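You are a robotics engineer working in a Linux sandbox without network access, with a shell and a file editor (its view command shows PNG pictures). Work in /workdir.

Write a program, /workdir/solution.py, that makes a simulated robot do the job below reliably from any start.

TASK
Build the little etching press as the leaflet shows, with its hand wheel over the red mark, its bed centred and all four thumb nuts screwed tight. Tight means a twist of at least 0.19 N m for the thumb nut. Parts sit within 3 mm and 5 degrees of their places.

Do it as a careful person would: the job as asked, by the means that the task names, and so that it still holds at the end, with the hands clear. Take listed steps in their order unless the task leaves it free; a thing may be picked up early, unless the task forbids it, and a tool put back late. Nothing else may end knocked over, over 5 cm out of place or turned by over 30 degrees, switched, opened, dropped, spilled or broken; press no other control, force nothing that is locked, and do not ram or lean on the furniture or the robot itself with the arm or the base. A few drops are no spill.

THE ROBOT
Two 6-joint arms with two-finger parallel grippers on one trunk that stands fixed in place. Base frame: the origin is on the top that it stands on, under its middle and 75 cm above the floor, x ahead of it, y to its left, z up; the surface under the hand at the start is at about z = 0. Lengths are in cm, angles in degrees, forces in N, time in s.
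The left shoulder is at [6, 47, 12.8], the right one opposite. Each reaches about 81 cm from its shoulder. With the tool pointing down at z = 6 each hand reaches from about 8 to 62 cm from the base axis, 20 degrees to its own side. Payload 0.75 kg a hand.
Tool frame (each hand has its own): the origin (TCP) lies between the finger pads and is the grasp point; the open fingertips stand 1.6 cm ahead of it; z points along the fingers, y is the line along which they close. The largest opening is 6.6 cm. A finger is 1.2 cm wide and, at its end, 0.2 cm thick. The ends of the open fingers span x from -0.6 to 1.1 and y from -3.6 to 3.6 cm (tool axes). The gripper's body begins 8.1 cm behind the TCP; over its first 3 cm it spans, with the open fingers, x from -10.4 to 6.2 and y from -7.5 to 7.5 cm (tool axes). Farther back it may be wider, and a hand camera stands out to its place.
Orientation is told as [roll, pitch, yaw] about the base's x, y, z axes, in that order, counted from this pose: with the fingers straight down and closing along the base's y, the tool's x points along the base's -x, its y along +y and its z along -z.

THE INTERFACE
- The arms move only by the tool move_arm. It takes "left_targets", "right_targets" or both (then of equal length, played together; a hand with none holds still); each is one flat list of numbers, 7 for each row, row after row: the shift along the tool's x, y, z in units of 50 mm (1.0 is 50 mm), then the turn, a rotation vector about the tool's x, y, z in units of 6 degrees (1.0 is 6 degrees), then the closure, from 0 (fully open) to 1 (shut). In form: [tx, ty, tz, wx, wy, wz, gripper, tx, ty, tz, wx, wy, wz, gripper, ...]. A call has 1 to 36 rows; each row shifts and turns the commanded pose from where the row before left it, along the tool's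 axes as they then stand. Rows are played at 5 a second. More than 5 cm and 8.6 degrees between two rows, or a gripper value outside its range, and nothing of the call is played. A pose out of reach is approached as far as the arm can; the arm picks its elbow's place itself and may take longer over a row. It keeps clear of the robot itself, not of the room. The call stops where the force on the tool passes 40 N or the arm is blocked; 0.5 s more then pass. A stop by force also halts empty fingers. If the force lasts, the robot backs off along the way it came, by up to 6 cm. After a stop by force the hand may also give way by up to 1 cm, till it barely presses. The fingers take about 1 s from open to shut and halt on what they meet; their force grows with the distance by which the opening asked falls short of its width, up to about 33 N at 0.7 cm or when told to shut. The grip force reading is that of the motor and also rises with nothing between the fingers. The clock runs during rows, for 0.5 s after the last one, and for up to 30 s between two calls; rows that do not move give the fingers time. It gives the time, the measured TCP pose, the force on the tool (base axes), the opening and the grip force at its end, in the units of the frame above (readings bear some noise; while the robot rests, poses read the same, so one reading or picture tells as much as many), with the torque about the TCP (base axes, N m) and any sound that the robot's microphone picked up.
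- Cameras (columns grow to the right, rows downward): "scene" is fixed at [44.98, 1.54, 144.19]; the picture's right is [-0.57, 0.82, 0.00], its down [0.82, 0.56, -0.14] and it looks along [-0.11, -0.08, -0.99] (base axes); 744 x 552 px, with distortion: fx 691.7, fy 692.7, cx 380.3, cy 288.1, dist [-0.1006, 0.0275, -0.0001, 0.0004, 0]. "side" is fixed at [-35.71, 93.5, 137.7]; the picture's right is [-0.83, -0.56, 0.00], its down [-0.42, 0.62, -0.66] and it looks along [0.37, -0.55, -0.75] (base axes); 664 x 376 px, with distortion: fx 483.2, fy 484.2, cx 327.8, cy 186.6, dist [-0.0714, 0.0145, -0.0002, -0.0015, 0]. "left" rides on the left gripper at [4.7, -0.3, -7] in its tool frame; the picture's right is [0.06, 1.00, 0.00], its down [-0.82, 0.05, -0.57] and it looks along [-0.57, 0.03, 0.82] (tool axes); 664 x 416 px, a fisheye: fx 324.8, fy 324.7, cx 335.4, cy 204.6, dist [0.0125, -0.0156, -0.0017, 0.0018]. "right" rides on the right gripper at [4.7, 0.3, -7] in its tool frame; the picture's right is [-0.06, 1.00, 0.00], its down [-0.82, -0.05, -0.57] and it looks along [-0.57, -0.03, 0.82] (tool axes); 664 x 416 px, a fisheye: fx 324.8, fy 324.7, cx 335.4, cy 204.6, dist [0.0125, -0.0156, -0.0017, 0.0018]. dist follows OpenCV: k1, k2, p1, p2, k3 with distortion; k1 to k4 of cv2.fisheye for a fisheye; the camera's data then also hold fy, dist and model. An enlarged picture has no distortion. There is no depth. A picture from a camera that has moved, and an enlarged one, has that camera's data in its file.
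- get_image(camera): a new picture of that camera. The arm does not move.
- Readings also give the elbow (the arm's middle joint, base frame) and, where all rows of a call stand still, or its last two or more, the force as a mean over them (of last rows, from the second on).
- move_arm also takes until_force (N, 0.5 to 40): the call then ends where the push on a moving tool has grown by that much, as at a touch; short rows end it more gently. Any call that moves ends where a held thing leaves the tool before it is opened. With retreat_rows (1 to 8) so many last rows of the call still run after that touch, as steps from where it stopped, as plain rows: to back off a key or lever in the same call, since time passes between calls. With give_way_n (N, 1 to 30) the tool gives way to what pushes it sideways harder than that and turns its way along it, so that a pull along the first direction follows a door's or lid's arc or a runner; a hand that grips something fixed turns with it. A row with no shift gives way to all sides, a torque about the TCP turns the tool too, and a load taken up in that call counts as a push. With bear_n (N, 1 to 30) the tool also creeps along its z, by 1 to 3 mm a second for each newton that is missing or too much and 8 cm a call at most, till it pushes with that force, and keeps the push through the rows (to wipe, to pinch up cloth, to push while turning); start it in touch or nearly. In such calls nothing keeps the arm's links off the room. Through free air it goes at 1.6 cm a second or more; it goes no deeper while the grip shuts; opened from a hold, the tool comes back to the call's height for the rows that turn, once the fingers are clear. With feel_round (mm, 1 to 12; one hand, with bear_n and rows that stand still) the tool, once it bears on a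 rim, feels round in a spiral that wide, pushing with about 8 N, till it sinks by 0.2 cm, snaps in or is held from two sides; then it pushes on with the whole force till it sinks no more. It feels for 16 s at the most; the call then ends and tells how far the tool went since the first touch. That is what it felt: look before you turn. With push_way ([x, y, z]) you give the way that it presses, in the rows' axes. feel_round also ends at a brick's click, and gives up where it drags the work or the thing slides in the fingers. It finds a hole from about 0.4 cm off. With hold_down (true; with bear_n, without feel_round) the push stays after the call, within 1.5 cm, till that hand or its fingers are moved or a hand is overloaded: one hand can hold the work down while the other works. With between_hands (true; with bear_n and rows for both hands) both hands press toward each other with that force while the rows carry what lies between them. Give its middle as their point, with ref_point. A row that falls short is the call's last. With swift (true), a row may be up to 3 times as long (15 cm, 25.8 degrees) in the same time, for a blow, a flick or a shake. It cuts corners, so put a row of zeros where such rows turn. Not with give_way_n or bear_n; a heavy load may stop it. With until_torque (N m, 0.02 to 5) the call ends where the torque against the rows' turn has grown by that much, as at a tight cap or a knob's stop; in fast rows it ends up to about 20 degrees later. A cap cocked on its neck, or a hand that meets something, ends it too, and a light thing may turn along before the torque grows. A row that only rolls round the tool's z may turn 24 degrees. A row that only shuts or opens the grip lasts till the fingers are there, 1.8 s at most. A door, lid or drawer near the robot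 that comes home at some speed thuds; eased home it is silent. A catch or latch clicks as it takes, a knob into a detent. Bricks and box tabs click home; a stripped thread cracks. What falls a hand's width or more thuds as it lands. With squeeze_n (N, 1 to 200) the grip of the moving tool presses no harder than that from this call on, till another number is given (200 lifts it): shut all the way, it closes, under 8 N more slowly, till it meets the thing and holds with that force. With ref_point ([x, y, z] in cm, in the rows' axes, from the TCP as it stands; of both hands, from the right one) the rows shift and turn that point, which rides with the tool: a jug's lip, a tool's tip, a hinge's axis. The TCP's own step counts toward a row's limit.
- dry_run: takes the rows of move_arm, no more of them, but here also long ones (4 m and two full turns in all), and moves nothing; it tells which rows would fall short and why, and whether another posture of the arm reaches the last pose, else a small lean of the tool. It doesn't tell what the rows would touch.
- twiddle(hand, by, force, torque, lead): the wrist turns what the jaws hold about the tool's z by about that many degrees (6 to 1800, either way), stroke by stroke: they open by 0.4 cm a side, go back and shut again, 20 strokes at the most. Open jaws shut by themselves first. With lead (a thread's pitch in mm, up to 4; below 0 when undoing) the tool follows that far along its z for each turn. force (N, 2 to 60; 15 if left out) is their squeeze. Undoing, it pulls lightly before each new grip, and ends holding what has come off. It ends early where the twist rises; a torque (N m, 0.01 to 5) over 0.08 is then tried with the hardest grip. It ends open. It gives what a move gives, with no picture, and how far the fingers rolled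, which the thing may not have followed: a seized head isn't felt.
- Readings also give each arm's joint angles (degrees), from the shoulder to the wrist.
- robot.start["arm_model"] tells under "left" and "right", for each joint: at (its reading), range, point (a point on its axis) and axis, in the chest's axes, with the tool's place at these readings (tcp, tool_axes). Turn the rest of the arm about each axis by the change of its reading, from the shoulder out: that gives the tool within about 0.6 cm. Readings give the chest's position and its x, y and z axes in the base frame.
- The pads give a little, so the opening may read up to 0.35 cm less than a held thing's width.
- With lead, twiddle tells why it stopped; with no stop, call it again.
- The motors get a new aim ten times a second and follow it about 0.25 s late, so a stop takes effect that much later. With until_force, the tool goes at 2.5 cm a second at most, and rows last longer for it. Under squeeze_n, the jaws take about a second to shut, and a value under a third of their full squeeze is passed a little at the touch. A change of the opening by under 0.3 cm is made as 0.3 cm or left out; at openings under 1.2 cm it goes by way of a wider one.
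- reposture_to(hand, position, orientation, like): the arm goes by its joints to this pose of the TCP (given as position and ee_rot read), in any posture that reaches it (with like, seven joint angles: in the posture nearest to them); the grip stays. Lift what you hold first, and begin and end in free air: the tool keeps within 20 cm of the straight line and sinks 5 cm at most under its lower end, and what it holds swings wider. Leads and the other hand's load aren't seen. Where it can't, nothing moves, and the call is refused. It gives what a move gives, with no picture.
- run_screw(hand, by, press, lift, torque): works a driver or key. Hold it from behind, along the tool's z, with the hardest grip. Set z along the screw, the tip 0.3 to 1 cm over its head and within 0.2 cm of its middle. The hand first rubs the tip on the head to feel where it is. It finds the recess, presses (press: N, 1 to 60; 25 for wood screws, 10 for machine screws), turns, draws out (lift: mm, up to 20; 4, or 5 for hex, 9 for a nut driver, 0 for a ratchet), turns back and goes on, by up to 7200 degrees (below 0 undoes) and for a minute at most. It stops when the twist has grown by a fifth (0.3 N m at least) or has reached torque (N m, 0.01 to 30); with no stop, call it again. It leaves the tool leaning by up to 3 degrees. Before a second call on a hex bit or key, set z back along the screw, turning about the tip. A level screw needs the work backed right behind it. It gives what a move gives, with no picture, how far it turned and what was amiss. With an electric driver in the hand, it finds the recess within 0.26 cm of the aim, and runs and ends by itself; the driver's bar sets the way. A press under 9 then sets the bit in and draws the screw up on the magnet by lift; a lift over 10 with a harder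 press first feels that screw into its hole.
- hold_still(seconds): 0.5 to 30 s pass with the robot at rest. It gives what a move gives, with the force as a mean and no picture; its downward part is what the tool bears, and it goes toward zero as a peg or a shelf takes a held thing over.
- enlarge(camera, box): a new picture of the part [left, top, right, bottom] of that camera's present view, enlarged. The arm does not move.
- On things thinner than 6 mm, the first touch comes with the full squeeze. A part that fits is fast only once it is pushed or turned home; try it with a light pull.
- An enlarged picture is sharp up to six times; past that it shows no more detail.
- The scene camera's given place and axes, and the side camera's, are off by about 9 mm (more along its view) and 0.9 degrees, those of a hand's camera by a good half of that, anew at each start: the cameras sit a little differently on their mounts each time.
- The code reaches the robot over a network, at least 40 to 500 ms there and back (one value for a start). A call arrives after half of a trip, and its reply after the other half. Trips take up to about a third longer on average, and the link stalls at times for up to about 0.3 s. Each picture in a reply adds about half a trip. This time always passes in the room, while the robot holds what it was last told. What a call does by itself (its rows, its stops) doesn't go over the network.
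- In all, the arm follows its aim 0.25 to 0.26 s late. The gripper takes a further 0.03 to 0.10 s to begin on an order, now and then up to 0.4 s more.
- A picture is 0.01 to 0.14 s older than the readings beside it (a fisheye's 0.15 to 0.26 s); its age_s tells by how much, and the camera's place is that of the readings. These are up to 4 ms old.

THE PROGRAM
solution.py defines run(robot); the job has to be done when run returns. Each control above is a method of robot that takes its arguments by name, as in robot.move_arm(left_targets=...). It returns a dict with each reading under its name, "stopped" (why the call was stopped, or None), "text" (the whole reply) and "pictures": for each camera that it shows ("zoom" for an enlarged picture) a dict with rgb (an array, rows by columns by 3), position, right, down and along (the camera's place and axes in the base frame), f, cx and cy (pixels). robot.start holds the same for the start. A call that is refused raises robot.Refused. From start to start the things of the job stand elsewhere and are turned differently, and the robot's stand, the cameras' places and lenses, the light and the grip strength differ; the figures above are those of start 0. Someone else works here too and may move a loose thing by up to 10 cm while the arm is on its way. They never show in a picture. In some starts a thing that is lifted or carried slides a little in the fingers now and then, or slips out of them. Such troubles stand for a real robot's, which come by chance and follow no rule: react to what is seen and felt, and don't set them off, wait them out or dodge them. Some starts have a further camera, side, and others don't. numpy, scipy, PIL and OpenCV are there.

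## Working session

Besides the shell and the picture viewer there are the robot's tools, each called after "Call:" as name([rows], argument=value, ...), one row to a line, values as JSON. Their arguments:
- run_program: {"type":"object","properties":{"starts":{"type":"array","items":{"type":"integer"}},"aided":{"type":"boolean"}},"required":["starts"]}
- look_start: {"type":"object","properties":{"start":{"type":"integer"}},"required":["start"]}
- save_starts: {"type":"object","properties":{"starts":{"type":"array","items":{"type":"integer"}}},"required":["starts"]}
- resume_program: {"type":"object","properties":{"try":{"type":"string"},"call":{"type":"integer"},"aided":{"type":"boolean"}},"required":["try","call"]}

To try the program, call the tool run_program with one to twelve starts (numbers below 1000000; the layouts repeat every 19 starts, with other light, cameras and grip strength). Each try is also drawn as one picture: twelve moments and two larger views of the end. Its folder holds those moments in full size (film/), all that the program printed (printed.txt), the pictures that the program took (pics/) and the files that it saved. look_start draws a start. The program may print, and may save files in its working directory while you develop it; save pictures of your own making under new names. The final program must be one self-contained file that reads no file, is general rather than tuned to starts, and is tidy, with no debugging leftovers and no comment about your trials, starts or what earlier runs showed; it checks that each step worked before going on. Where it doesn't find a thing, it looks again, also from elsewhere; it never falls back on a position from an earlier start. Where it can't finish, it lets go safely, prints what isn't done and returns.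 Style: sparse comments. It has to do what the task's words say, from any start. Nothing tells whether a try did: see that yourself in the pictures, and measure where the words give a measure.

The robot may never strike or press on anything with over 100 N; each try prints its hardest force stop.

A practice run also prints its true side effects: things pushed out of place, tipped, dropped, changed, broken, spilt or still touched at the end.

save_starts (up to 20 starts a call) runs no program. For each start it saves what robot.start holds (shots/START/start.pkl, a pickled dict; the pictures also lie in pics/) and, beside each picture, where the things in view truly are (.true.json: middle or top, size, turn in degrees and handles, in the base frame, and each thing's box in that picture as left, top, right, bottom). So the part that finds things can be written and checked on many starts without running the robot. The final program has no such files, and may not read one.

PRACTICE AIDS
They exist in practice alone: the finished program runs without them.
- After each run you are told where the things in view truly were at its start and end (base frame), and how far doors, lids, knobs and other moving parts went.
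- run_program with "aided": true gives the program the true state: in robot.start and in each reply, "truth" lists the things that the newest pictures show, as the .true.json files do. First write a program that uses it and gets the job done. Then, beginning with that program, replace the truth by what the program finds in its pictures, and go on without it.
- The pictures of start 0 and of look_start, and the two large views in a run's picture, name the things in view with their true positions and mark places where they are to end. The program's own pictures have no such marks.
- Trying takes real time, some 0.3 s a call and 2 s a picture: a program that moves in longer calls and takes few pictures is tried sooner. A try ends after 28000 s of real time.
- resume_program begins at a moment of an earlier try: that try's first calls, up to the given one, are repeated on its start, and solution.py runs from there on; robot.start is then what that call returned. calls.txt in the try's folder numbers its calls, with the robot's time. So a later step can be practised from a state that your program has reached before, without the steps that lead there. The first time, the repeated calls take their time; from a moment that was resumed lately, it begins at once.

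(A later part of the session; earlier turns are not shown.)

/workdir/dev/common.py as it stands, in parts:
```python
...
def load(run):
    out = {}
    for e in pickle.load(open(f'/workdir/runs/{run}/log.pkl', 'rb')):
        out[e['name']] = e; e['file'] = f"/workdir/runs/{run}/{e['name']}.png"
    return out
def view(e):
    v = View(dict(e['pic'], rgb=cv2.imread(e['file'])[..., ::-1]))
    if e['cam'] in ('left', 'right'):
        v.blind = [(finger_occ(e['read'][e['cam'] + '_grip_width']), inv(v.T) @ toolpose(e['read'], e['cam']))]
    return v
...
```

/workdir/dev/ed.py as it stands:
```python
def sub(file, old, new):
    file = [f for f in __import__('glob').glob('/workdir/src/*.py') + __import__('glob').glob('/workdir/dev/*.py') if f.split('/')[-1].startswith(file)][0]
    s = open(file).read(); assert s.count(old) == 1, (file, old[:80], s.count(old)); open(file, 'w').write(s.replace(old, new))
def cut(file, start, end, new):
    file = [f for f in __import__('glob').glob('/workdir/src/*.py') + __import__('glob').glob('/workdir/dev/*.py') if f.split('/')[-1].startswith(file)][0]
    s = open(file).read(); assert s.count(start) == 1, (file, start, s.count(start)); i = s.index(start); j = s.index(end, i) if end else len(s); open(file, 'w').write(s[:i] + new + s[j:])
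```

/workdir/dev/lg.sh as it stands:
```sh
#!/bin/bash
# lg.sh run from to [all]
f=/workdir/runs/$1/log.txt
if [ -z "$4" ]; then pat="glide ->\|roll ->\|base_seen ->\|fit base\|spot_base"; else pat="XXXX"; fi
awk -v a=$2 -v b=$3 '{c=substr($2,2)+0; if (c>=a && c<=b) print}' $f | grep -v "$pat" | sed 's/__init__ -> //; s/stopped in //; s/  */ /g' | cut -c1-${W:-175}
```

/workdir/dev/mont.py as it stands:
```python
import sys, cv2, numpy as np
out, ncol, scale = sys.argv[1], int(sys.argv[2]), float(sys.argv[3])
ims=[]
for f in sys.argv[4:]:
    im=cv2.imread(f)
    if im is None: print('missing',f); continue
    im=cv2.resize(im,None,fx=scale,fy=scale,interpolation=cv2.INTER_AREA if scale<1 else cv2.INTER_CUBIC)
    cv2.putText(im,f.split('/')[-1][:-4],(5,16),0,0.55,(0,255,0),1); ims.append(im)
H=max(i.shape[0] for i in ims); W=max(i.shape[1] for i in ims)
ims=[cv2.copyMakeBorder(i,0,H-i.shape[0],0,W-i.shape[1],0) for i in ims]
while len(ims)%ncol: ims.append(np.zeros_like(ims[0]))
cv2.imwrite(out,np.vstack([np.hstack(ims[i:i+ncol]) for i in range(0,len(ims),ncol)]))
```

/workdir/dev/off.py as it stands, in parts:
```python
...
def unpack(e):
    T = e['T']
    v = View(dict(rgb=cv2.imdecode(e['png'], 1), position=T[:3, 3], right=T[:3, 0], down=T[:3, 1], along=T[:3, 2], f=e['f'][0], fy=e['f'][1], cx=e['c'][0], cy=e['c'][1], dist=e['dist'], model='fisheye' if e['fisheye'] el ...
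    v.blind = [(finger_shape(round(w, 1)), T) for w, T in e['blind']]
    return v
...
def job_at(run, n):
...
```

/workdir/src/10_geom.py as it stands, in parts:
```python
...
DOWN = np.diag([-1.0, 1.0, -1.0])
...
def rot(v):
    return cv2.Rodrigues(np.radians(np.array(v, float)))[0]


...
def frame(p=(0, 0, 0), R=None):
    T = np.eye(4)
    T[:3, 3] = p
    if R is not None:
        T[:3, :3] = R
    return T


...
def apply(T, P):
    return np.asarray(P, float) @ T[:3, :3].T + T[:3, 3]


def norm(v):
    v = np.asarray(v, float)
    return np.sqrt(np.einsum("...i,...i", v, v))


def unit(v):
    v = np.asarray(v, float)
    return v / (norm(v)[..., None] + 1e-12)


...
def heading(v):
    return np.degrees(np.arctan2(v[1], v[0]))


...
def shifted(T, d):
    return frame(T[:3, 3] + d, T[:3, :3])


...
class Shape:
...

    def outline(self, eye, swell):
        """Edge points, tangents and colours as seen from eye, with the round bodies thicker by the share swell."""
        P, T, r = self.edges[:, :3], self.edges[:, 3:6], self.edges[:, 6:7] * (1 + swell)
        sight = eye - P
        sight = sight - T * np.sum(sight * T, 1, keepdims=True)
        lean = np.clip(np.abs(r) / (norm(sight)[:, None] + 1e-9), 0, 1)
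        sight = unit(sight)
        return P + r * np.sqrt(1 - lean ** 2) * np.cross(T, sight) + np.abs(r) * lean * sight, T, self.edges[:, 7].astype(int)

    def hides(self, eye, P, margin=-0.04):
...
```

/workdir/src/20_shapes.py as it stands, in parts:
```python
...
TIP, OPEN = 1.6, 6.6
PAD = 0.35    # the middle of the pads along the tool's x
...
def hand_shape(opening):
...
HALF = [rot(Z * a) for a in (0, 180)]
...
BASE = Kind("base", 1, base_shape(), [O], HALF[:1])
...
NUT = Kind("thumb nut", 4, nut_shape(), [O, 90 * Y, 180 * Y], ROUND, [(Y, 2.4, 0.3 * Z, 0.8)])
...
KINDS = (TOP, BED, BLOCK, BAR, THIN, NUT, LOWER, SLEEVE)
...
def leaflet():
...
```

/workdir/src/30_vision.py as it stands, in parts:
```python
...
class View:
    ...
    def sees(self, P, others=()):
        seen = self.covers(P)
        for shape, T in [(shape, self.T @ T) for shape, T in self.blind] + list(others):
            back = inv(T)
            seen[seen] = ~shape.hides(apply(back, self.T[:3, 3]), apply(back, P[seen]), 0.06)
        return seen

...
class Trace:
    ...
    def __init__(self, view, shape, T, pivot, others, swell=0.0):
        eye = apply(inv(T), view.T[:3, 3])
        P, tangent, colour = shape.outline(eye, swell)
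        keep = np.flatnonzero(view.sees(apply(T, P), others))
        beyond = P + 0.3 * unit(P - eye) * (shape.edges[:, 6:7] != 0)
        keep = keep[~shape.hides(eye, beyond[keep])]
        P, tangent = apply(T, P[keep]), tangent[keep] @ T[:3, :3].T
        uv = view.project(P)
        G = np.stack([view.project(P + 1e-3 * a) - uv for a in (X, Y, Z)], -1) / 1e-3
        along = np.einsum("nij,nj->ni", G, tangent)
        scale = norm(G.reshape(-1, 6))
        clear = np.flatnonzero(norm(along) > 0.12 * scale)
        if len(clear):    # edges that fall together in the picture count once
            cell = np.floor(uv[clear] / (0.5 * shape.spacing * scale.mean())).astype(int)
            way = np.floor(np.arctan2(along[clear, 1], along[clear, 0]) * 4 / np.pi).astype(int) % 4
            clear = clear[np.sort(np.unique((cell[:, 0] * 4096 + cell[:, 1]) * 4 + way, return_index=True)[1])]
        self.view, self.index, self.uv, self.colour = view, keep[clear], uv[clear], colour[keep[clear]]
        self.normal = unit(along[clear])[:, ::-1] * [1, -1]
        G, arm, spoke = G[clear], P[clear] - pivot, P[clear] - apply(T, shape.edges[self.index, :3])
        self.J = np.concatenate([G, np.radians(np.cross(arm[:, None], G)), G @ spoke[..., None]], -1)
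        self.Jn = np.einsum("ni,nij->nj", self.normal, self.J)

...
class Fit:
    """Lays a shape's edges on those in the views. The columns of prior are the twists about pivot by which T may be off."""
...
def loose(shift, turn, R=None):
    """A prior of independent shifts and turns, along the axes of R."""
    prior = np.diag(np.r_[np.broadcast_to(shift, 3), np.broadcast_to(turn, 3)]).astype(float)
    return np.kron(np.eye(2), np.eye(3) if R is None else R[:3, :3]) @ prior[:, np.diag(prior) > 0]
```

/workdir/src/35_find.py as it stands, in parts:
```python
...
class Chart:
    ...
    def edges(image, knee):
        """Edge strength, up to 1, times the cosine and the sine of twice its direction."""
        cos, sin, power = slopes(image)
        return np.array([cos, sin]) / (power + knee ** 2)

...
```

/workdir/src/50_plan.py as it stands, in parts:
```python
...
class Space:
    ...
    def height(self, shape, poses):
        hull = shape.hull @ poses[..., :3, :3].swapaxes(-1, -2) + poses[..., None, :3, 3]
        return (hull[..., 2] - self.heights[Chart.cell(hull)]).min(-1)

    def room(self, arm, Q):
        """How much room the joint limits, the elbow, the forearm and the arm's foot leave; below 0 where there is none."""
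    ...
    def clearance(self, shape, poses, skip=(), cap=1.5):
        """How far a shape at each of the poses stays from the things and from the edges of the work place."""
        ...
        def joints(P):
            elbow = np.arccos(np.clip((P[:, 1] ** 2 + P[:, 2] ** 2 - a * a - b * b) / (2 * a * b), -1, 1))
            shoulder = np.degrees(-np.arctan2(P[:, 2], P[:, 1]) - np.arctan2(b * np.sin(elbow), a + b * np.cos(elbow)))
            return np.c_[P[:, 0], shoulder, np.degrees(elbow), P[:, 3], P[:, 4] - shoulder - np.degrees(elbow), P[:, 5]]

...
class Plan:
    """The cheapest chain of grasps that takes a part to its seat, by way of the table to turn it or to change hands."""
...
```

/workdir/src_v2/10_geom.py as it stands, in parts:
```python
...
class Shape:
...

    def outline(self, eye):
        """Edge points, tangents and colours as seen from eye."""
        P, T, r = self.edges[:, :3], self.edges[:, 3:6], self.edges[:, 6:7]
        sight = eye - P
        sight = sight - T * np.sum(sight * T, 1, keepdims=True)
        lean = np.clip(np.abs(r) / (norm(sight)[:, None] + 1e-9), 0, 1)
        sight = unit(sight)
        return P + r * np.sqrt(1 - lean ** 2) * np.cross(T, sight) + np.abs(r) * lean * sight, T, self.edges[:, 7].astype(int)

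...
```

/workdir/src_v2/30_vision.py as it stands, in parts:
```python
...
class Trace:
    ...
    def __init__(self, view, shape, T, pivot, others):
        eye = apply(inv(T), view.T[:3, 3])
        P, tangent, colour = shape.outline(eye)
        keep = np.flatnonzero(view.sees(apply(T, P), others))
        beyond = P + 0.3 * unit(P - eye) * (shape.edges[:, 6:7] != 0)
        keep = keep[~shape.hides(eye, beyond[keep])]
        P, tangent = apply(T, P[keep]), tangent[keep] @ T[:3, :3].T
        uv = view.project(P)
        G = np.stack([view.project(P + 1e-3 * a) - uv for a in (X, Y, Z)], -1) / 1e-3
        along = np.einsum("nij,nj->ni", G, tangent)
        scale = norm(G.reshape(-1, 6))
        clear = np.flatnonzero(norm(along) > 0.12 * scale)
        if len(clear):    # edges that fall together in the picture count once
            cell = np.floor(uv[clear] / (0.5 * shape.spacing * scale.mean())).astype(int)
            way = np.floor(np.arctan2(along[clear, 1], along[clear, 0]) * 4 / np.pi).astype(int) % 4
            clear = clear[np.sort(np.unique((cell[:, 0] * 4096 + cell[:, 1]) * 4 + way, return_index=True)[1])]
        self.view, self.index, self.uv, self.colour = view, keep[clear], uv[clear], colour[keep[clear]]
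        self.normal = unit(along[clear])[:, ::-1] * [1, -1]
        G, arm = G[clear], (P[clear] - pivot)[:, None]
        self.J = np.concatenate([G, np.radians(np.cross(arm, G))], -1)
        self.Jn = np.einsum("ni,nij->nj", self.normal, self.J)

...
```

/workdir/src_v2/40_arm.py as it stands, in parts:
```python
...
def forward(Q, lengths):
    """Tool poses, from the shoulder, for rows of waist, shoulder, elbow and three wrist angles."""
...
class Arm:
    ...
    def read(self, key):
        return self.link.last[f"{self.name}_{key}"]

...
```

```bash
cd /workdir && grep "========" runs/018_start13/log.txt | cut -c1-80; grep -n "check_seat\|STOP\|BLOCKED\|SEARCH" runs/018_start13/log.txt | head -24 | sed 's/  */ /g' | cut -c1-170
```

```text
   189 c105  fill ======== bearing block [ 0.  -5.   1.5] cpu42 MB287
   267 c135  fill ======== bearing block [0.  5.  1.5] cpu46 MB287
   324 c172  fill ======== lower roller [0.  0.  2.3] cpu48 MB287
60: 267 c135 check_seat -> SEATED [0. 0. 0.] TRUE [-0.1 0.1 0. ] t0
83: 300 c155 STOP move_arm stopped in row 9 (left hand): the force on the tool passed its limit at 40 N (the readings are from after the stop); the commanded pose is now 
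104: 324 c172 check_seat -> SEATED [-0. 0. 0.] TRUE [-0.1 -0.1 0. ] t0
131: 366 c197 check_seat -> NOT SEATED [-0.06 0.29 1.35] TRUE [-0.1 -0.4 -1.4] t90
133: 370 c202 search SEARCH lower roller [28.03 -1.22 0. ]
152: 587 c332 search SEARCH lower roller [ 46.29 -11.96 0. ]
180: 816 c467 search SEARCH lower roller [46.54 6.62 0. ]
199: 854 c490 search SEARCH lower roller [46.55 12.22 0. ]
227: 1030 c600 search SEARCH lower roller [46.91 5.89 0. ]
247: 1123 c650 search SEARCH lower roller [47.2 -1.09 0. ]
266: 1335 c778 search SEARCH lower roller [ 23.97 -10.33 0. ]
285: 1574 c907 search SEARCH lower roller [ 21.87 -10.54 0. ]
303: 1792 c1030 search SEARCH lower roller None
328: 2032 c1167 search SEARCH lower roller [ 47. -20.06 0. ]
346: 2252 c1293 search SEARCH lower roller [46.01 -2.33 0. ]
363: 2422 c1388 search SEARCH lower roller [ 34.59 -40.86 0. ]
381: 2618 c1510 search SEARCH lower roller None
392: 2770 c1603 search SEARCH lower roller [ 22.56 -10.35 0. ]
409: 2930 c1696 search SEARCH lower roller [ 9.35 -58.55 0. ]
419: 3078 c1784 STOP move_arm stopped in row 12 (right hand): the arm was blocked (upper arm on something outside); the commanded pose is now the measured one []
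428: 3128 c1815 search SEARCH lower roller None
442: 3345 c1936 search SEARCH lower roller [ 8.64 -58.32 0. ]
458: 3362 c1951 STOP move_arm stopped in row 4 (right hand): the force on the tool passed its limit at 46 N (the readings are from after the stop); the commanded pose is 
461: 3366 c1954 STOP move_arm stopped in row 4 (right hand): the force on the tool passed its limit at 40 N (the readings are from after the stop); the commanded pose is 
```

```bash
cd /workdir && W=220 dev/lg.sh 018_start3 165 174 all | cut -c1-150; W=220 dev/lg.sh 018_start13 148 157 all | cut -c1-150;  W=220 dev/lg.sh 018_start13 188 198 all | cut -c1-150; python3 dev/mont.py pics/m.png 3 0.62 runs/018_start3/v0214_check_seat.jpg runs/018_start13/v0197_check_seat.jpg runs/018_start3/v0178_inspect.jpg
```

```text
 289 c165 fit bearing block 0.67 n229 d[ 0. -0.01 -0.03 0.36 0.26 -0.36] s0 all 0.67
 289 c165 inspect -> True held [0.4 0.01 0.78] w1.73
 289 c165 fit base 0.70 n247 d[ 0.01 -0.02 0.04 -0. 0.09 0.11] s-2 all 0.70
 289 c165 base_seen -> [ 0.02 -0.02 0.04 -0. 0.09 0.11]
 289 c165 plan 1.7 left (32.0,4.2,3.5) l0 e47 r0.10 o2.7
 289 c165 insert left (32.0,4.2,3.5) l0 e47 r0.10 o2.7
 290 c166 glide -> z15.05 miss [ 0. -0.14 -0.08 0.02 -0.07 -0.11] F[ 2.7 -4.9 0. ]
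 291 c167 glide -> z15.05 miss [ 0.12 0.05 0.03 0.03 0.05 -0.5 ] F[-3. 4.9 -3.1]
 292 c168 glide -> z15.05 miss [ 0.07 0.03 -0.01 -0.19 -0.09 0.48] F[-3.2 4.7 -3.1]
 293 c169 glide -> z15.05 miss [-0.07 -0.13 0.1 0.01 -0.08 0. ] F[ 2.8 -4.7 -0.1]
 293 c170 glide -> z15.05 miss [ 0.04 0. -0.01 -0.07 -0.06 -0.51] F[-2.6 5. -2.5]
 295 c171 glide -> z13.70 miss [-0.08 0.04 0.09 -0.2 0.1 0.49] F[-0.4 -0.4 1.5]
 298 c172 STOP move_arm row 11 (left hand): the force on the tool passed its limit at 40 N (the readings are from after the stop); the commanded pose 
 298 c172 glide RAISED Stopped('row 11 (left hand): the force on the tool passed its limit at 40 N (the readings are from after the stop); the command
 298 c172 insert RAISED Stopped('row 11 (left hand): the force on the tool passed its limit at 40 N (the readings are from after the stop); the comman
 298 c172 back_off BACK left
 300 c174 plan 2.1 left (32.0,4.2,3.5) l0 e44 r0.10 o2.7
 290 c148 glide -> z8.50 miss [ 0.1 0.08 0.14 -0.02 -0.28 -0.05] F[-0.3 0.1 -3.4]
 290 c148 pick -> ok w1.74
 290 c148 plan 1.4 left (28.1,3.5,3.5) l0 e54 r0.10 o2.7
 295 c152 fit bearing block 0.75 n204 d[-0.03 0.03 0.02 0.02 -0.33 1.5 ] s0 all 0.75
 295 c152 inspect -> True held [0.28 0.03 0.71] w1.74
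 295 c152 fit base 0.72 n92 d[ 0.03 0.04 0. 0.05 -0.06 0.04] s-1 all 0.72
 295 c152 base_seen -> [ 0.02 0.03 0. 0.05 -0.06 0.04]
 295 c152 plan 1.3 left (28.1,3.5,3.5) l1 e54 r0.10 o2.7
 295 c152 insert left (28.1,3.5,3.5) l1 e54 r0.10 o2.7
 296 c153 glide -> z14.94 miss [-0. 0.03 0.01 -0.19 -0.01 0.03] F[ 1.5 -0.5 1.7]
 298 c154 glide -> z13.59 miss [-0.05 0.09 0. -0.1 -0.22 0.16] F[-0.8 -0.5 0. ]
 300 c155 STOP move_arm row 9 (left hand): the force on the tool passed its limit at 40 N (the readings are from after the stop); the commanded pose i
 300 c155 glide RAISED Stopped('row 9 (left hand): the force on the tool passed its limit at 40 N (the readings are from after the stop); the commande
 300 c155 insert RAISED Stopped('row 9 (left hand): the force on the tool passed its limit at 40 N (the readings are from after the stop); the command
 300 c155 back_off BACK left
 303 c157 plan 1.8 left (28.1,3.5,3.5) l1 e55 r0.10 o2.7
 354 c188 fit lower roller 0.73 n146 d[ 0.01 -0.04 -0.08 0.16 -0. 0.31] s0 all 0.73
 354 c188 inspect -> True held [0.22 0.01 0.92] w2.92
 354 c188 fit base 0.78 n424 d[ 0.02 -0.04 -0. -0.09 -0.02 0.1 ] s-0 all 0.78
 354 c188 base_seen -> [ 0.02 -0.02 -0. -0.09 -0.02 0.1 ]
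 354 c188 plan 0.4 left (28.1,-1.5,4.3) l9 e48 r0.10 o3.9
 354 c188 insert left (28.1,-1.5,4.3) l9 e48 r0.10 o3.9
 357 c189 glide -> z7.79 miss [-0.05 0. -0.03 -0.17 -0.02 0.22] F[ 0.8 -1.5 -0.5]
 358 c190 glide -> z6.44 miss [-0.02 0. 0.14 0.25 0.24 0.31] F[ 0.5 0.2 -0.6]
 360 c191 glide -> z5.34 miss [ 0.06 0.16 -0.1 0.14 -0.13 -0.41] F[ 0.8 0.1 -0.8]
 360 c191 insert -> in
 364 c193 glide -> z16.22 miss [-0.07 -0.05 -0.23 0.18 -0.07 -0.22] F[-0.4 0.1 -2. ]
 366 c197 fit base 0.75 n362 d[ 0.03 -0.01 0.03 -0.08 0.01 0.07] s0 all 0.75
 366 c197 base_seen -> [ 0.04 0.01 0.03 -0.08 0.01 0.07]
 366 c197 fit lower roller 0.50 n44 d[-0.06 0.3 -0.45 7.38 -0.06 0.16] s-1 all 0.37 0.39 0.44 0.40 0.50 0.16
 366 c197 check_seat -> NOT SEATED [-0.06 0.29 1.35] TRUE [-0.1 -0.4 -1.4] t90
 366 c197 plan 0.9 left (28.0,-1.2,5.7) l2 e35 r0.00 o4.6 | left (28.1,-1.5,4.3) l9 e47 r0.10 o3.9
```

View /workdir/pics/m.png

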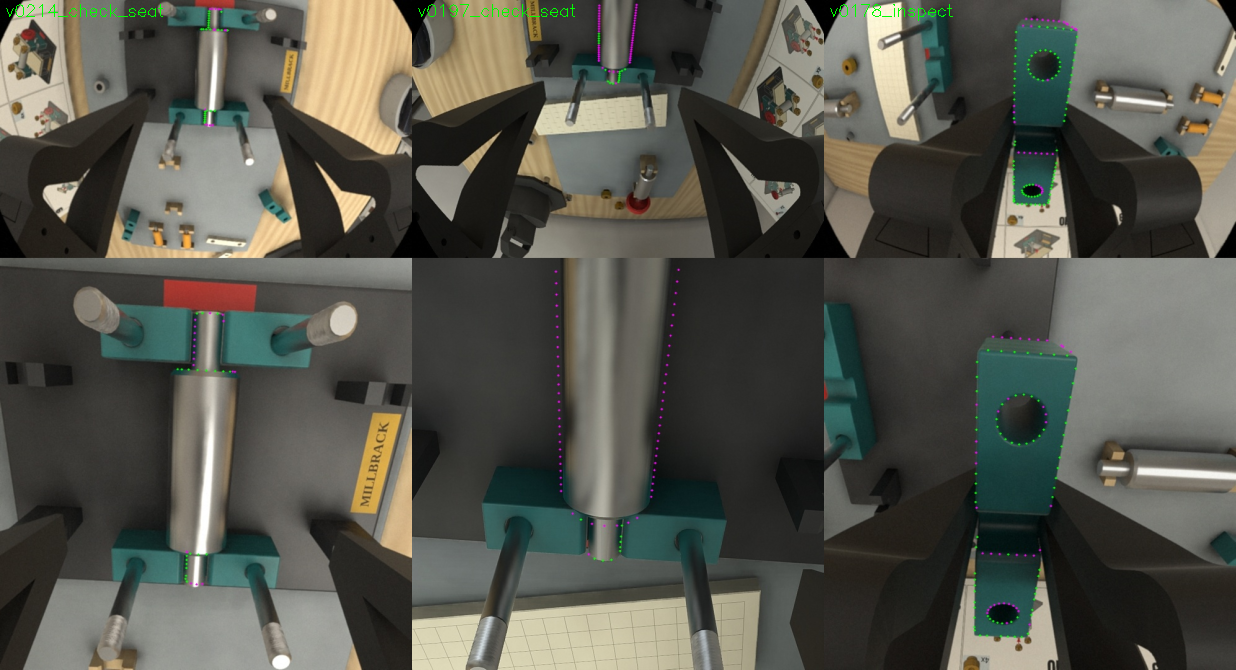

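```bash
cd /workdir && for s in 2 6 17; do echo "## $s"; grep "========\|NOT SEATED\|STOP\|BLOCKED\|SEARCH\|MISSED\|ASIDE\|EXAMINE\|REBASE" runs/018_start$s/log.txt | sed 's/  */ /g; s/fill ======== //; s/cpu.*//' | cut -c1-110 | head -$([ $s = 6 ] && echo 50 || echo 32); done
```

```text
## 2
 12 c8 rebase REBASE [32.71 -0.93 2.21] yaw-2 tilt1.7
 190 c100 rebase REBASE [32.57 -1.85 2. ] yaw-1 tilt0.0
 190 c100 bearing block [ 0. -5. 1.5] 
 312 c152 bearing block [0. 5. 1.5] 
 358 c172 STOP move_arm stopped in row 10 (left hand): the force on the tool passed its limit at 46 N (the rea
 384 c188 lower roller [0. 0. 2.3] 
 429 c215 thin roller [-7.5 0. 3. ] 
 466 c240 thin roller [7.5 0. 3. ] 
 508 c263 sleeve [-3. -5. 3.7] 
 549 c288 sleeve [-3. 5. 3.7] 
 594 c316 sleeve [ 3. -5. 3.7] 
 619 c327 pick -> MISSED w3.25
 662 c354 sleeve [3. 5. 3.7] 
 681 c365 STOP move_arm stopped in row 8 (right hand): the held thing left the tool; the commanded pose is now
 685 c369 search SEARCH sleeve [ 18.01 -22.55 0. ]
 731 c394 insert -> BLOCKED
 750 c408 bed [0. 0. 4.4] 
 799 c437 bearing block [ 0. -5. 5.9] 
 895 c488 bearing block [0. 5. 5.9] 
 939 c511 STOP move_arm [('left hand out of reach, approached as far as the arm can', "row 1 (row 1: the arm c
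 945 c518 search SEARCH bearing block [32.69 3.1 0. ]
 1157 c637 search SEARCH bearing block None
## 6
 10 c8 rebase REBASE [33.88 -3.03 0.62] yaw-1 tilt2.5
 167 c103 rebase REBASE [33.88 -1.27 2. ] yaw0 tilt0.0
 167 c103 bearing block [ 0. -5. 1.5] 
 243 c130 search SEARCH bearing block [13.96 -0.07 0. ]
 301 c165 bearing block [0. 5. 1.5] 
 344 c191 lower roller [0. 0. 2.3] 
 381 c218 thin roller [-7.5 0. 3. ] 
 419 c243 thin roller [7.5 0. 3. ] 
 456 c268 sleeve [-3. -5. 3.7] 
 491 c293 sleeve [-3. 5. 3.7] 
 529 c317 sleeve [ 3. -5. 3.7] 
 564 c337 insert -> BLOCKED
 588 c352 sleeve [3. 5. 3.7] 
 588 c352 examine EXAMINE
 588 c352 search SEARCH sleeve [ 6.82 -35.47 0. ]
 603 c360 examine EXAMINE
 603 c360 search SEARCH sleeve [ 6.85 -35.46 0. ]
 751 c451 examine EXAMINE
 766 c457 search SEARCH sleeve [39.22 11.06 0. ]
 930 c555 search SEARCH sleeve [55.36 23.64 0. ]
 951 c564 search SEARCH sleeve [55.36 23.06 0. ]
 1110 c661 search SEARCH sleeve [ 23.67 -16.86 0. ]
 1279 c759 search SEARCH sleeve [23.16 -8.03 0. ]
 1451 c857 search SEARCH sleeve [23.2 -7.84 0. ]
 1566 c924 search SEARCH sleeve [ 23.6 -17.96 0. ]
 1727 c1022 search SEARCH sleeve [ 23.64 -16.35 0. ]
 1881 c1115 examine EXAMINE
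 1895 c1120 search SEARCH sleeve [ 41.69 -34.86 0. ]
 2056 c1213 examine EXAMINE
 2073 c1219 search SEARCH sleeve [44.81 4.72 0. ]
 2167 c1283 examine EXAMINE
 2185 c1289 search SEARCH sleeve [48.64 9.73 0. ]
 2210 c1301 search SEARCH sleeve [19.99 -7.56 0. ]
 2268 c1328 STOP move_arm stopped in row 9 (right hand): the force on the tool passed its limit at 40 N (the r
 2356 c1373 bed [0. 0. 4.4] 
 2399 c1403 bearing block [ 0. -5. 5.9] 
 2477 c1452 bearing block [0. 5. 5.9] 
 2523 c1480 top roller [0. 0. 6.7] 
 2559 c1506 bridge bar [ 0. -5. 7.9] 
 2641 c1555 bridge bar [0. 5. 7.9] 
 2676 c1583 thumb nut [-3. -5. 10.05] 
 2708 c1603 insert -> BLOCKED
## 17
 11 c8 rebase REBASE [32.57 -7.57 2.29] yaw-3 tilt0.8
 181 c102 rebase REBASE [32.46 -6.31 2. ] yaw0 tilt0.0
 181 c102 bearing block [ 0. -5. 1.5] 
 291 c150 bearing block [0. 5. 1.5] 
 349 c181 lower roller [0. 0. 2.3] 
 419 c227 thin roller [-7.5 0. 3. ] 
 462 c253 thin roller [7.5 0. 3. ] 
 534 c298 sleeve [-3. -5. 3.7] 
 574 c325 sleeve [-3. 5. 3.7] 
 581 c330 search SEARCH sleeve [ 19.87 -38.1 0. ]
 602 c342 search SEARCH sleeve [ 50.9 -29.23 0. ]
 725 c407 sleeve [ 3. -5. 3.7] 
 772 c431 check_seat -> NOT SEATED [-0.07 -0.03 4.01]
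 785 c436 search SEARCH sleeve [ 35.4 -11.32 0. ]
 1030 c566 search SEARCH sleeve [53.78 10.37 0. ]
 1207 c664 search SEARCH sleeve [53.74 14.09 0. ]
 1380 c757 examine EXAMINE
 1436 c786 check_seat -> NOT SEATED [0.08 0.06 1.3 ] TRUE [-0.1 0. 0.1] t0
 1442 c791 search SEARCH sleeve [ 35.55 -11.24 0. ]
 1543 c853 examine EXAMINE
 1561 c858 search SEARCH sleeve [22.39 34.21 0. ]
 1762 c962 search SEARCH sleeve [54.55 13.31 0. ]
 1946 c1058 search SEARCH sleeve [22.05 33.6 0. ]
 2154 c1163 search SEARCH sleeve [23.35 -7.28 0. ]
 2255 c1224 examine EXAMINE
 2276 c1230 search SEARCH sleeve [ 33.05 -15.38 0. ]
 2508 c1355 search SEARCH sleeve [ 21.78 -14.26 0. ]
 2748 c1484 search SEARCH sleeve [ 22.21 -20.93 0. ]
 2950 c1606 examine EXAMINE
 2965 c1612 search SEARCH sleeve [ 35.26 -15.15 0. ]
 3197 c1738 search SEARCH sleeve [21.75 26.64 0. ]
 3361 c1831 examine EXAMINE
```

```bash
cd /workdir && W=190 dev/lg.sh 018_start2 505 519 | head -30; W=190 dev/lg.sh 018_start2 360 410 | grep -v "fit " | head -40; W=190 dev/lg.sh 018_start17 425 437
```

```text
 929 c506 fit bearing block 0.70 n214 d[ 0.02 -0. 0.01 -0.14 -0.42 0.27] s0 all 0.70
 929 c506 inspect -> True held [ 0.37 -0. 0.52] w1.71
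 929 c506 plan 0.2 left (32.6,3.2,7.9) l0 e48 r0.10 o2.7
 929 c506 insert left (32.6,3.2,7.9) l0 e48 r0.10 o2.7
 937 c510 insert -> in
 939 c511 STOP move_arm [('left hand out of reach, approached as far as the arm can', "row 1 (row 1: the arm can't take that pose from this posture; short by 0.0 cm and 4.0 degrees)")]
 939 c511 back_off BACK left
 941 c513 plan 0.5 left (32.7,3.1,11.5) l3 e50 r0.00 o3.4 | left (32.6,3.2,7.9) l0 e46 r0.10 o2.7
 945 c518 search SEARCH bearing block [32.69 3.1 0. ]
 679 c364 pick -> ok w1.4
 679 c364 plan 2.1 right (35.6,3.1,5.7) l18 e44 r0.35 o2.5
 681 c365 STOP move_arm row 8 (right hand): the held thing left the tool; the commanded pose is now the measured one []
 681 c365 SOUND thud
 681 c365 go RAISED Stopped('row 8 (right hand): the held thing left the tool; the commanded pose is now the measured one')
 681 c365 back_off BACK right
 683 c367 back_off BACK right
 685 c369 search SEARCH sleeve [ 18.01 -22.55 0. ]
 695 c376 survey -> 2
 695 c376 find sleeve next 0.53 | 0.56 [ 22.74 -27.69 1.6 ] yaw-111 tilt90.0
 695 c376 plan 11.1 right (22.7,-27.7,1.6) l54 e120 r0.10 o3.2 | right (35.6,3.1,5.7) l36 e43 r0.60 o2.5
 705 c381 refind -> [ 22.8 -27.66 1.58] yaw-111 tilt90.0 TRUE [ 0.1 -0.1 -0.1] t90
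 705 c381 plan 10.7 right (22.8,-27.7,1.6) l54 e121 r0.09 o3.2 | right (35.6,3.1,5.7) l36 e43 r0.60 o2.5
 705 c381 pick right (22.8,-27.7,1.6) l54 e121 r0.09 o3.2
 717 c386 pick -> ok w1.4
 717 c386 plan 5.2 right (35.6,3.1,5.7) l36 e44 r0.60 o2.5
 724 c390 inspect -> True held [0.21 0.01 1.3 ] w1.4
 724 c390 plan 4.7 right (35.6,3.1,5.7) l36 e43 r0.35 o2.5
 724 c390 insert right (35.6,3.1,5.7) l36 e43 r0.35 o2.5
 731 c394 insert -> BLOCKED
 731 c394 plan 5.5 right (35.6,3.1,5.7) l36 e64 r0.90 o2.5
 735 c398 inspect -> True held [0.2 0.01 1.31] w1.4
 735 c398 plan 5.1 right (35.6,3.1,5.7) l36 e64 r0.90 o2.5
 735 c398 insert right (35.6,3.1,5.7) l36 e64 r0.90 o2.5
 743 c402 insert -> in
 750 c408 check_seat -> SEATED [ 0. -0. 0.] TRUE [-0.2 0. 0. ] t180
 750 c408 fill ======== bed [0. 0. 4.4] cpu75 MB298
 750 c408 plan 2.9 right (22.6,-15.1,1.4) l0 e99 r0.00 o6.6 | right (32.6,-1.8,6.4) l0 e39 r0.35 o6.6
 766 c425 insert -> in
 772 c431 fit sleeve 0.33 n15 d[-0.08 -0.04 -0.19 -0.14 0.04 0. ] s0 all 0.00 0.00 0.00 0.00 0.00 0.00 0.00 0.28 0.33 0.28 0.23 0.22 0.17 0.27
 772 c431 check_seat -> NOT SEATED [-0.07 -0.03 4.01]
 772 c431 plan 1.3 right (35.4,-11.3,9.7) l0 e63 r0.00 o3.2 | right (35.5,-11.3,5.7) l0 e62 r0.35 o2.5
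 785 c436 search SEARCH sleeve [ 35.4 -11.32 0. ]
```

```bash
cd /workdir && python3 dev/mont.py pics/m.png 3 0.62 runs/018_start17/v0431_check_seat.jpg runs/018_start17/v0786_check_seat.jpg $(ls runs/018_start2/v051*.jpg | head -1)
```

```text
ls: cannot access 'runs/018_start2/v051*.jpg': No such file or directory
```

View /workdir/pics/m.png

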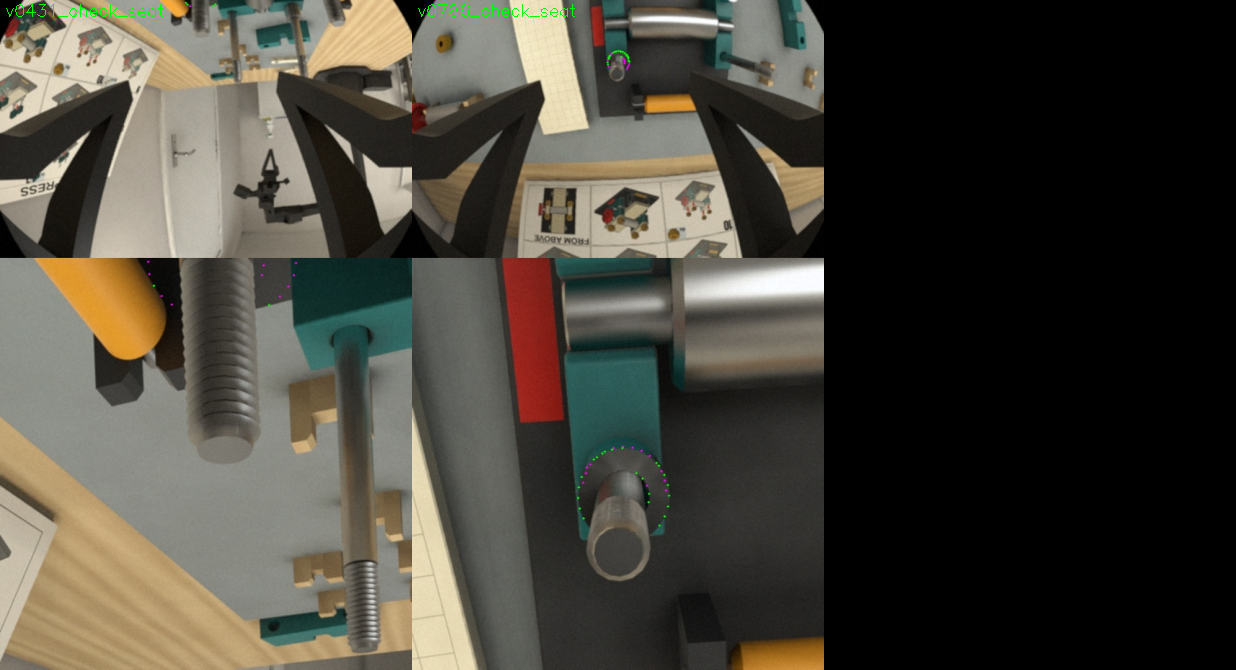

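```bash
cd /workdir && W=150 dev/lg.sh 018_start2 507 512 all; sed -n 508,513p runs/018_start2/calls.txt; W=170 dev/lg.sh 018_start6 1296 1373 | grep -v "fit \|find\|survey" | head -40; cat > dev/t1.py <<'EOF'
exec(open('/workdir/dev/off.py').read())
job = job_at('018_start6', 352); sp = job.space
seat = [s for s in job.seats if not s.thing][0]
things = [t for t in sp.things if t.kind is seat.kind and not t.seated]
arm = job.arms[1]
print([t.T for t in things], arm.limits, arm.body.foot[:3, 3], arm.body.zero)
p = Plan(sp, seat, things, None, [])
st = p.sources[0]
T = things[0].T; out = unit((T[:3, 3] - arm.body.foot[:3, 3]) * [1, 1, 0])
for lean in range(0, 59, 9):
  for spin in (0, 180):
    R = rot(Z * heading(out)) @ rot(Y * lean) @ rot(Z * spin) @ DOWN
    G = frame(T[:3, 3] + R[:, 2] * (0.55 - TIP) - R[:, 0] * PAD, R)
    H = shifted(G, R[:, 2] / R[2, 2] * 5.5)
    q = arm.body.joints([G, H])
    print(lean, spin, q[0].round(), sp.room(arm, q), sp.clearance(hand_shape(2.5), [G, H], things), round(norm(forward(q, arm.lengths)[0, :2, 3]), 1), sp.height(hand_shape(2.5), G).round(2))
EOF
python3 dev/t1.py
```

```text
 931 c507 glide -> z14.76 miss [-0.01 0.02 -0.03 0.26 0.28 -0.01] F[ 3.3 -4.6 -0.5]
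 933 c508 glide -> z13.41 miss [ 0.05 0.06 0.3 -0.06 -0.13 0.38] F[-0.2 0. -0.1]
 935 c509 glide -> z8.53 miss [-0.03 0.03 -3.48 2.23 1.14 -0.1 ] F[-6.6 9.7 33.4]
 937 c510 glide -> z8.53 miss [-0.03 0.2 -3.46 2.65 1.42 -0.16] F[-5.7 6.8 31.7]
 937 c510 insert -> in
 939 c511 STOP move_arm [('left hand out of reach, approached as far as the arm can', "row 1 (row 1: the arm can't take that pose from this posture; s
 939 c511 back_off BACK left
508 932.7 s move_arm
509 935.1 s move_arm
510 936.6 s move_arm
511 938.7 s move_arm
512 939.7 s reposture_to
513 941.3 s move_arm
 2198 c1296 plan 1.8 left (20.0,-7.6,0.7) l8 e51 r0.03 o3.2 | left (36.9,3.7,5.7) l9 e48 r0.10 o2.5
 2210 c1301 search SEARCH sleeve [19.99 -7.56 0. ]
 2231 c1310 plan 14.6 right (6.8,-35.5,0.7) l45 e114 r0.19 o3.2 | right (36.9,3.7,5.7) l45 e47 r1.30 o2.5
 2244 c1315 plan 13.8 right (6.8,-35.3,0.7) l45 e114 r0.20 o3.2 | right (36.9,3.7,5.7) l45 e47 r1.30 o2.5
 2244 c1315 pick right (6.8,-35.3,0.7) l45 e114 r0.20 o3.2
 2255 c1320 pick -> ok w1.44
 2255 c1320 plan 8.0 right (36.9,3.7,5.7) l45 e48 r0.90 o2.5
 2262 c1324 inspect -> True held [0.32 0.02 1.3 ] w1.44
 2262 c1324 plan 7.6 right (36.9,3.7,5.7) l45 e47 r0.90 o2.5
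 2262 c1324 insert right (36.9,3.7,5.7) l45 e47 r0.90 o2.5
 2268 c1328 STOP move_arm row 9 (right hand): the force on the tool passed its limit at 40 N (the readings are from after the stop); the commanded pose is now the me []
 2268 c1328 glide RAISED Stopped('row 9 (right hand): the force on the tool passed its limit at 40 N (the readings are from after the stop); the commanded pose is now the
 2268 c1328 insert RAISED Stopped('row 9 (right hand): the force on the tool passed its limit at 40 N (the readings are from after the stop); the commanded pose is now th
 2268 c1328 back_off BACK right
 2271 c1330 plan 8.4 right (14.0,-6.0,0.7) l45 e118 r0.00 o2.5 | left (14.0,-6.0,0.7) l0 e49 r0.00 o2.5 | left (36.9,3.7,5.7) l0 e40 r0.35 o2.5
 2277 c1334 inspect -> True held [ 1.04 -0. 0.15] w1.39
 2277 c1334 plan 18.6 right (10.0,-9.0,0.8) l42 e78 r0.31 o2.5 | left (10.0,-9.0,0.8) l54 e65 r0.09 o2.5 | left (36.9,3.7,5.7) l36 e84 r0.60 o2.5
 2288 c1338 inspect -> True held [1.04 0. 0.14] w1.39
 2288 c1338 plan 18.7 right (10.0,-9.0,0.8) l42 e78 r0.32 o2.5 | left (10.0,-9.0,0.8) l54 e65 r0.09 o2.5 | left (36.9,3.7,5.7) l36 e84 r0.60 o2.5
 2288 c1338 put_down right (10.0,-9.0,0.8) l42 e78 r0.32 o2.5
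 2299 c1343 plan 10.8 right (9.9,-9.0,1.0) l54 e118 r0.00 o3.2 | right (36.9,3.7,5.7) l36 e37 r0.60 o2.5
 2299 c1343 go RAISED Stopped('no free way')
 2299 c1343 back_off BACK right
 2304 c1345 plan 11.1 left (9.9,-9.0,1.0) l45 e65 r0.00 o3.2 | left (36.9,3.7,5.7) l45 e86 r0.60 o2.5
 2320 c1351 plan 11.2 left (9.8,-9.1,0.8) l45 e63 r0.11 o3.2 | left (36.9,3.7,5.7) l45 e86 r0.60 o2.5
 2320 c1351 pick left (9.8,-9.1,0.8) l45 e63 r0.11 o3.2
 2332 c1358 pick -> ok w1.39
 2332 c1358 plan 7.2 left (36.9,3.7,5.7) l45 e86 r0.35 o2.5
 2342 c1363 inspect -> True held [0.3 0.02 1.21] w1.39
 2342 c1363 plan 6.9 left (36.9,3.7,5.7) l45 e86 r0.35 o2.5
 2342 c1363 insert left (36.9,3.7,5.7) l45 e86 r0.35 o2.5
 2349 c1367 insert -> in
 2356 c1373 check_seat -> SEATED [ 0. -0. 0.] TRUE [-0. -0. 0.] t0
 2356 c1373 fill ======== bed [0. 0. 4.4] cpu376 MB312
 2356 c1373 plan 3.3 right (34.4,-16.0,1.4) l0 e85 r0.00 o6.6 | right (33.9,-1.3,6.4) l0 e33 r0.35 o6.6
[array([[  1.  ,  -0.  ,   0.  ,   6.82],
       [  0.  ,   1.  ,   0.  , -35.47],
       [ -0.  ,  -0.  ,   1.  ,   0.7 ],
       [  0.  ,   0.  ,   0.  ,   1.  ]])] [[-175.   -182.82   -9.23 -175.   -105.03 -175.  ]
 [ 175.     -8.82  166.77  175.    125.97  175.  ]] [  6.   -47.01  12.72] [ 0.    0.5  -0.53  0.5  -2.7  -1.26]
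0 0 [  86. -111.  152.   -0.   52.    1.] [ -9.26 -10.88] [-0.13 -0.13] 10.7 0.15
0 180 [  86. -113.  153.   -0.   53.  181.] [ -9.27 -11.81] [-0.43  0.03] 10.0 0.15
9 0 [  86. -102.  147.   -0.   56.    1.] [-4.98 -5.32] [-0.74 -0.07] 10.9 0.07
9 180 [  86. -104.  148.   -0.   57.  181.] [-6.35 -6.25] [-1.84  1.11] 10.2 0.07
18 0 [ 86. -93. 142.  -0.  62.   1.] [-1.48  0.12] [0.39 1.5 ] 11.0 0.01
18 180 [ 86. -95. 143.  -0.  62. 181.] [-3.02 -3.02] [-2.07  1.5 ] 10.4 0.01
27 0 [ 86. -84. 137.  -0.  67.   1.] [-0.39  5.36] [0.5 1.5] 11.2 -0.04
27 180 [ 86. -86. 138.  -0.  68. 181.] [-3.03 -3.03] [-0.7  1.5] 10.6 -0.04
36 0 [ 86. -76. 132.  -0.  73.   1.] [0.26 8.25] [0.43 1.5 ] 11.4 -0.07
36 180 [ 86. -78. 133.  -0.  73. 181.] [-3.03 -3.03] [0.43 1.5 ] 10.9 -0.07
45 0 [ 86. -69. 128.  -0.  78.   1.] [0.63 8.29] [0.38 1.5 ] 11.6 -0.07
45 180 [ 86. -70. 129.  -0.  79. 181.] [-3.03 -3.04] [0.38 1.5 ] 11.1 -0.07
54 0 [ 86. -61. 124.  -0.  84.   1.] [0.99 4.95] [0.49 1.5 ] 11.8 -1.66
54 180 [ 86. -63. 125.  -0.  85. 181.] [-3.04 -3.04] [0.49 1.5 ] 11.4 -0.07
```

```bash
cd /workdir && python3 - <<'EOF'
exec(open('dev/ed.py').read())
sub('30_', """        P, tangent, colour = shape.outline(eye, swell)
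        keep = np.flatnonzero(view.sees(apply(T, P), others))
        beyond = P + 0.3 * unit(P - eye) * (shape.edges[:, 6:7] != 0)
        keep = keep[~shape.hides(eye, beyond[keep])]
        P, tangent = apply(T, P[keep]), tangent[keep] @ T[:3, :3].T
""", """        P, tangent, colour = shape.outline(eye)
        keep = np.flatnonzero(view.sees(apply(T, P), others))
        beyond = P + 0.3 * unit(P - eye) * (shape.edges[:, 6:7] != 0)
        keep = keep[~shape.hides(eye, beyond[keep])]
        P, tangent = apply(T, (P + swell * (P - shape.edges[:, :3]))[keep]), tangent[keep] @ T[:3, :3].T
""")
sub('10_', '''    def outline(self, eye, swell):
        """Edge points, tangents and colours as seen from eye, with the round bodies thicker by the share swell."""
        P, T, r = self.edges[:, :3], self.edges[:, 3:6], self.edges[:, 6:7] * (1 + swell)''', '''    def outline(self, eye):
        """Edge points, tangents and colours as seen from eye."""
        P, T, r = self.edges[:, :3], self.edges[:, 3:6], self.edges[:, 6:7]''')
EOF
cat > dev/cs1.py <<'EOF'
exec(open('/workdir/dev/off.py').read())
K = {k.name: k for k in KINDS + (BASE,)}
rows = {}
for f in sorted(glob.glob('/workdir/runs/018_start*/v*_check_seat.pkl')):
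    d = pickle.load(open(f, 'rb')); views = [unpack(e) for e in d['views']]
    run = f.split('/')[-2]; n = int(f.split('/')[-1][1:5])
    ck = max(c for c in (int(g[-8:-4]) for g in glob.glob(f'/workdir/runs/{run}/ck*.pkl')) if c < n)
    c = pickle.load(open(f'/workdir/runs/{run}/ck{ck:04d}.pkl', 'rb'))
    seat = leaflet()[sum(s is not None for s in c['seats'])]
    e = d['fits'][-1]; others = [(K[k].shape, T) for k, T in e['others']]
    place = others[0][1] @ seat.T
    if e['T'][:3, 1] @ place[:3, 1] < 0 and not seat.kind.small: place = place @ frame(R=HALF[1])
    if seat.kind is NUT: place[:3, :3] = e['T'][:3, :3]
    best = Fit(views, seat.kind.shape, place, loose(seat.play, 0.7), others=others)
    rows.setdefault(seat.kind.name, []).append(f'{best.score:.2f}/{best.count}' + (f'[{run[9:]}:{n}]' if best.score < 0.5 else ''))
for k, v in rows.items(): print(k, *sorted(v))
EOF
time python3 dev/cs1.py
```

```text
bearing block 0.22/243[1:597] 0.58/194 0.60/217 0.63/197 0.63/211 0.64/144 0.64/196 0.64/208 0.64/209 0.64/216 0.65/211 0.67/193 0.67/202 0.67/206 0.68/202 0.68/210 0.69/183 0.70/189 0.70/193 0.70/203 0.70/206 0.70/234 0.70/252 0.71/185 0.71/192 0.71/270 0.72/179 0.72/221 0.73/211 0.74/261 0.75/218 0.75/229 0.75/237 0.75/260
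lower roller 0.50/141[13:197] 0.50/201[4:210] 0.52/203 0.54/196 0.54/221 0.54/226 0.56/158 0.56/218 0.59/191 0.59/206
thin roller 0.51/148 0.53/158 0.59/151 0.59/161 0.62/153 0.63/160 0.64/161 0.65/140 0.65/143 0.66/164 0.68/161 0.71/152 0.72/147 0.72/163 0.73/102 0.73/157
sleeve 0.00/0[17:431] 0.29/42[17:786] 0.60/64 0.63/50 0.64/60 0.64/68 0.66/40 0.66/64 0.67/54 0.67/67 0.68/63 0.69/72 0.70/57 0.71/65 0.71/67 0.72/60 0.72/67 0.73/46 0.73/69 0.73/70 0.74/71 0.75/56 0.75/59 0.77/54 0.77/58 0.79/71 0.80/67 0.83/48 0.83/68 0.84/56 0.85/48 0.85/54
bed 0.87/178 0.89/178 0.89/186 0.90/190 0.91/189 0.92/179 0.92/180
top roller 0.58/339 0.63/316 0.65/319 0.68/198 0.70/204 0.72/304
bridge bar 0.45/170[9:532] 0.47/171[9:556] 0.67/205 0.70/177 0.71/189 0.80/151 0.81/176 0.81/206 0.84/173 0.84/192 0.84/195 0.85/155 0.85/200 0.88/158
thumb nut 0.61/176 0.61/181 0.61/183 0.62/175 0.63/178 0.67/180
real	0m19.114s
user	0m18.619s
sys	0m0.440s
```

```bash
cd /workdir && W=170 dev/lg.sh 018_start1 586 625 | head -24; python3 dev/mont.py pics/m.png 3 0.55 runs/018_start1/v0597_check_seat.jpg runs/018_start9/v0532_check_seat.jpg runs/018_start4/v0210_check_seat.jpg
```

```text
 1085 c586 fit bearing block 0.69 n236 d[ 0.03 -0.01 -0.34 0.2 -1.38 0.05] s0 all 0.69
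 1085 c586 inspect -> True held [0.16 0.01 1.09] w1.74
 1085 c586 plan 3.8 right (32.4,-1.5,7.9) l35 e63 r0.10 o2.7
 1085 c586 insert right (32.4,-1.5,7.9) l35 e63 r0.10 o2.7
 1094 c591 insert -> in
 1101 c597 fit bearing block 0.61 n300 d[ 0.11 -0.02 -1.33 -5.28 0.09 -0.01] s0 all 0.22 0.32 0.35 0.34 0.30 0.34 0.60 0.60 0.60 0.60 0.61 0.60 0.27
 1101 c597 check_seat -> NOT SEATED [ 0.11 -0.02 4.07] TRUE [-0.1 0.1 -0.1] t0
 1101 c597 plan 2.0 right (32.5,-1.5,12.0) l19 e39 r0.00 o3.4 | right (32.4,-1.5,7.9) l18 e52 r0.10 o2.7
 1107 c602 fit bearing block 0.71 n287 d[-0.01 0.06 -0.05 3.99 -0.5 0.02] s0 all 0.71
 1107 c602 refind -> [32.47 -1.44 11.93] yaw-0 tilt1.4 TRUE [-0.1 0.1 -0. ] t0
 1107 c602 plan 0.9 right (32.5,-1.4,11.9) l9 e38 r0.00 o3.4 | right (32.4,-1.5,7.9) l9 e45 r0.10 o2.7
 1107 c602 pick right (32.5,-1.4,11.9) l9 e38 r0.00 o3.4
 1122 c613 pick -> ok w1.74
 1122 c613 plan 0.4 right (32.4,-1.5,7.9) l9 e46 r0.10 o2.7
 1125 c617 fit bearing block 0.70 n213 d[ 0.03 -0.05 0.06 0.42 -0.7 -0.14] s0 all 0.70
 1125 c617 inspect -> True held [0.46 0.05 0.87] w1.74
 1125 c617 plan 0.4 right (32.4,-1.5,7.9) l8 e44 r0.10 o2.7
 1125 c617 insert right (32.4,-1.5,7.9) l8 e44 r0.10 o2.7
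 1137 c625 insert -> in
```

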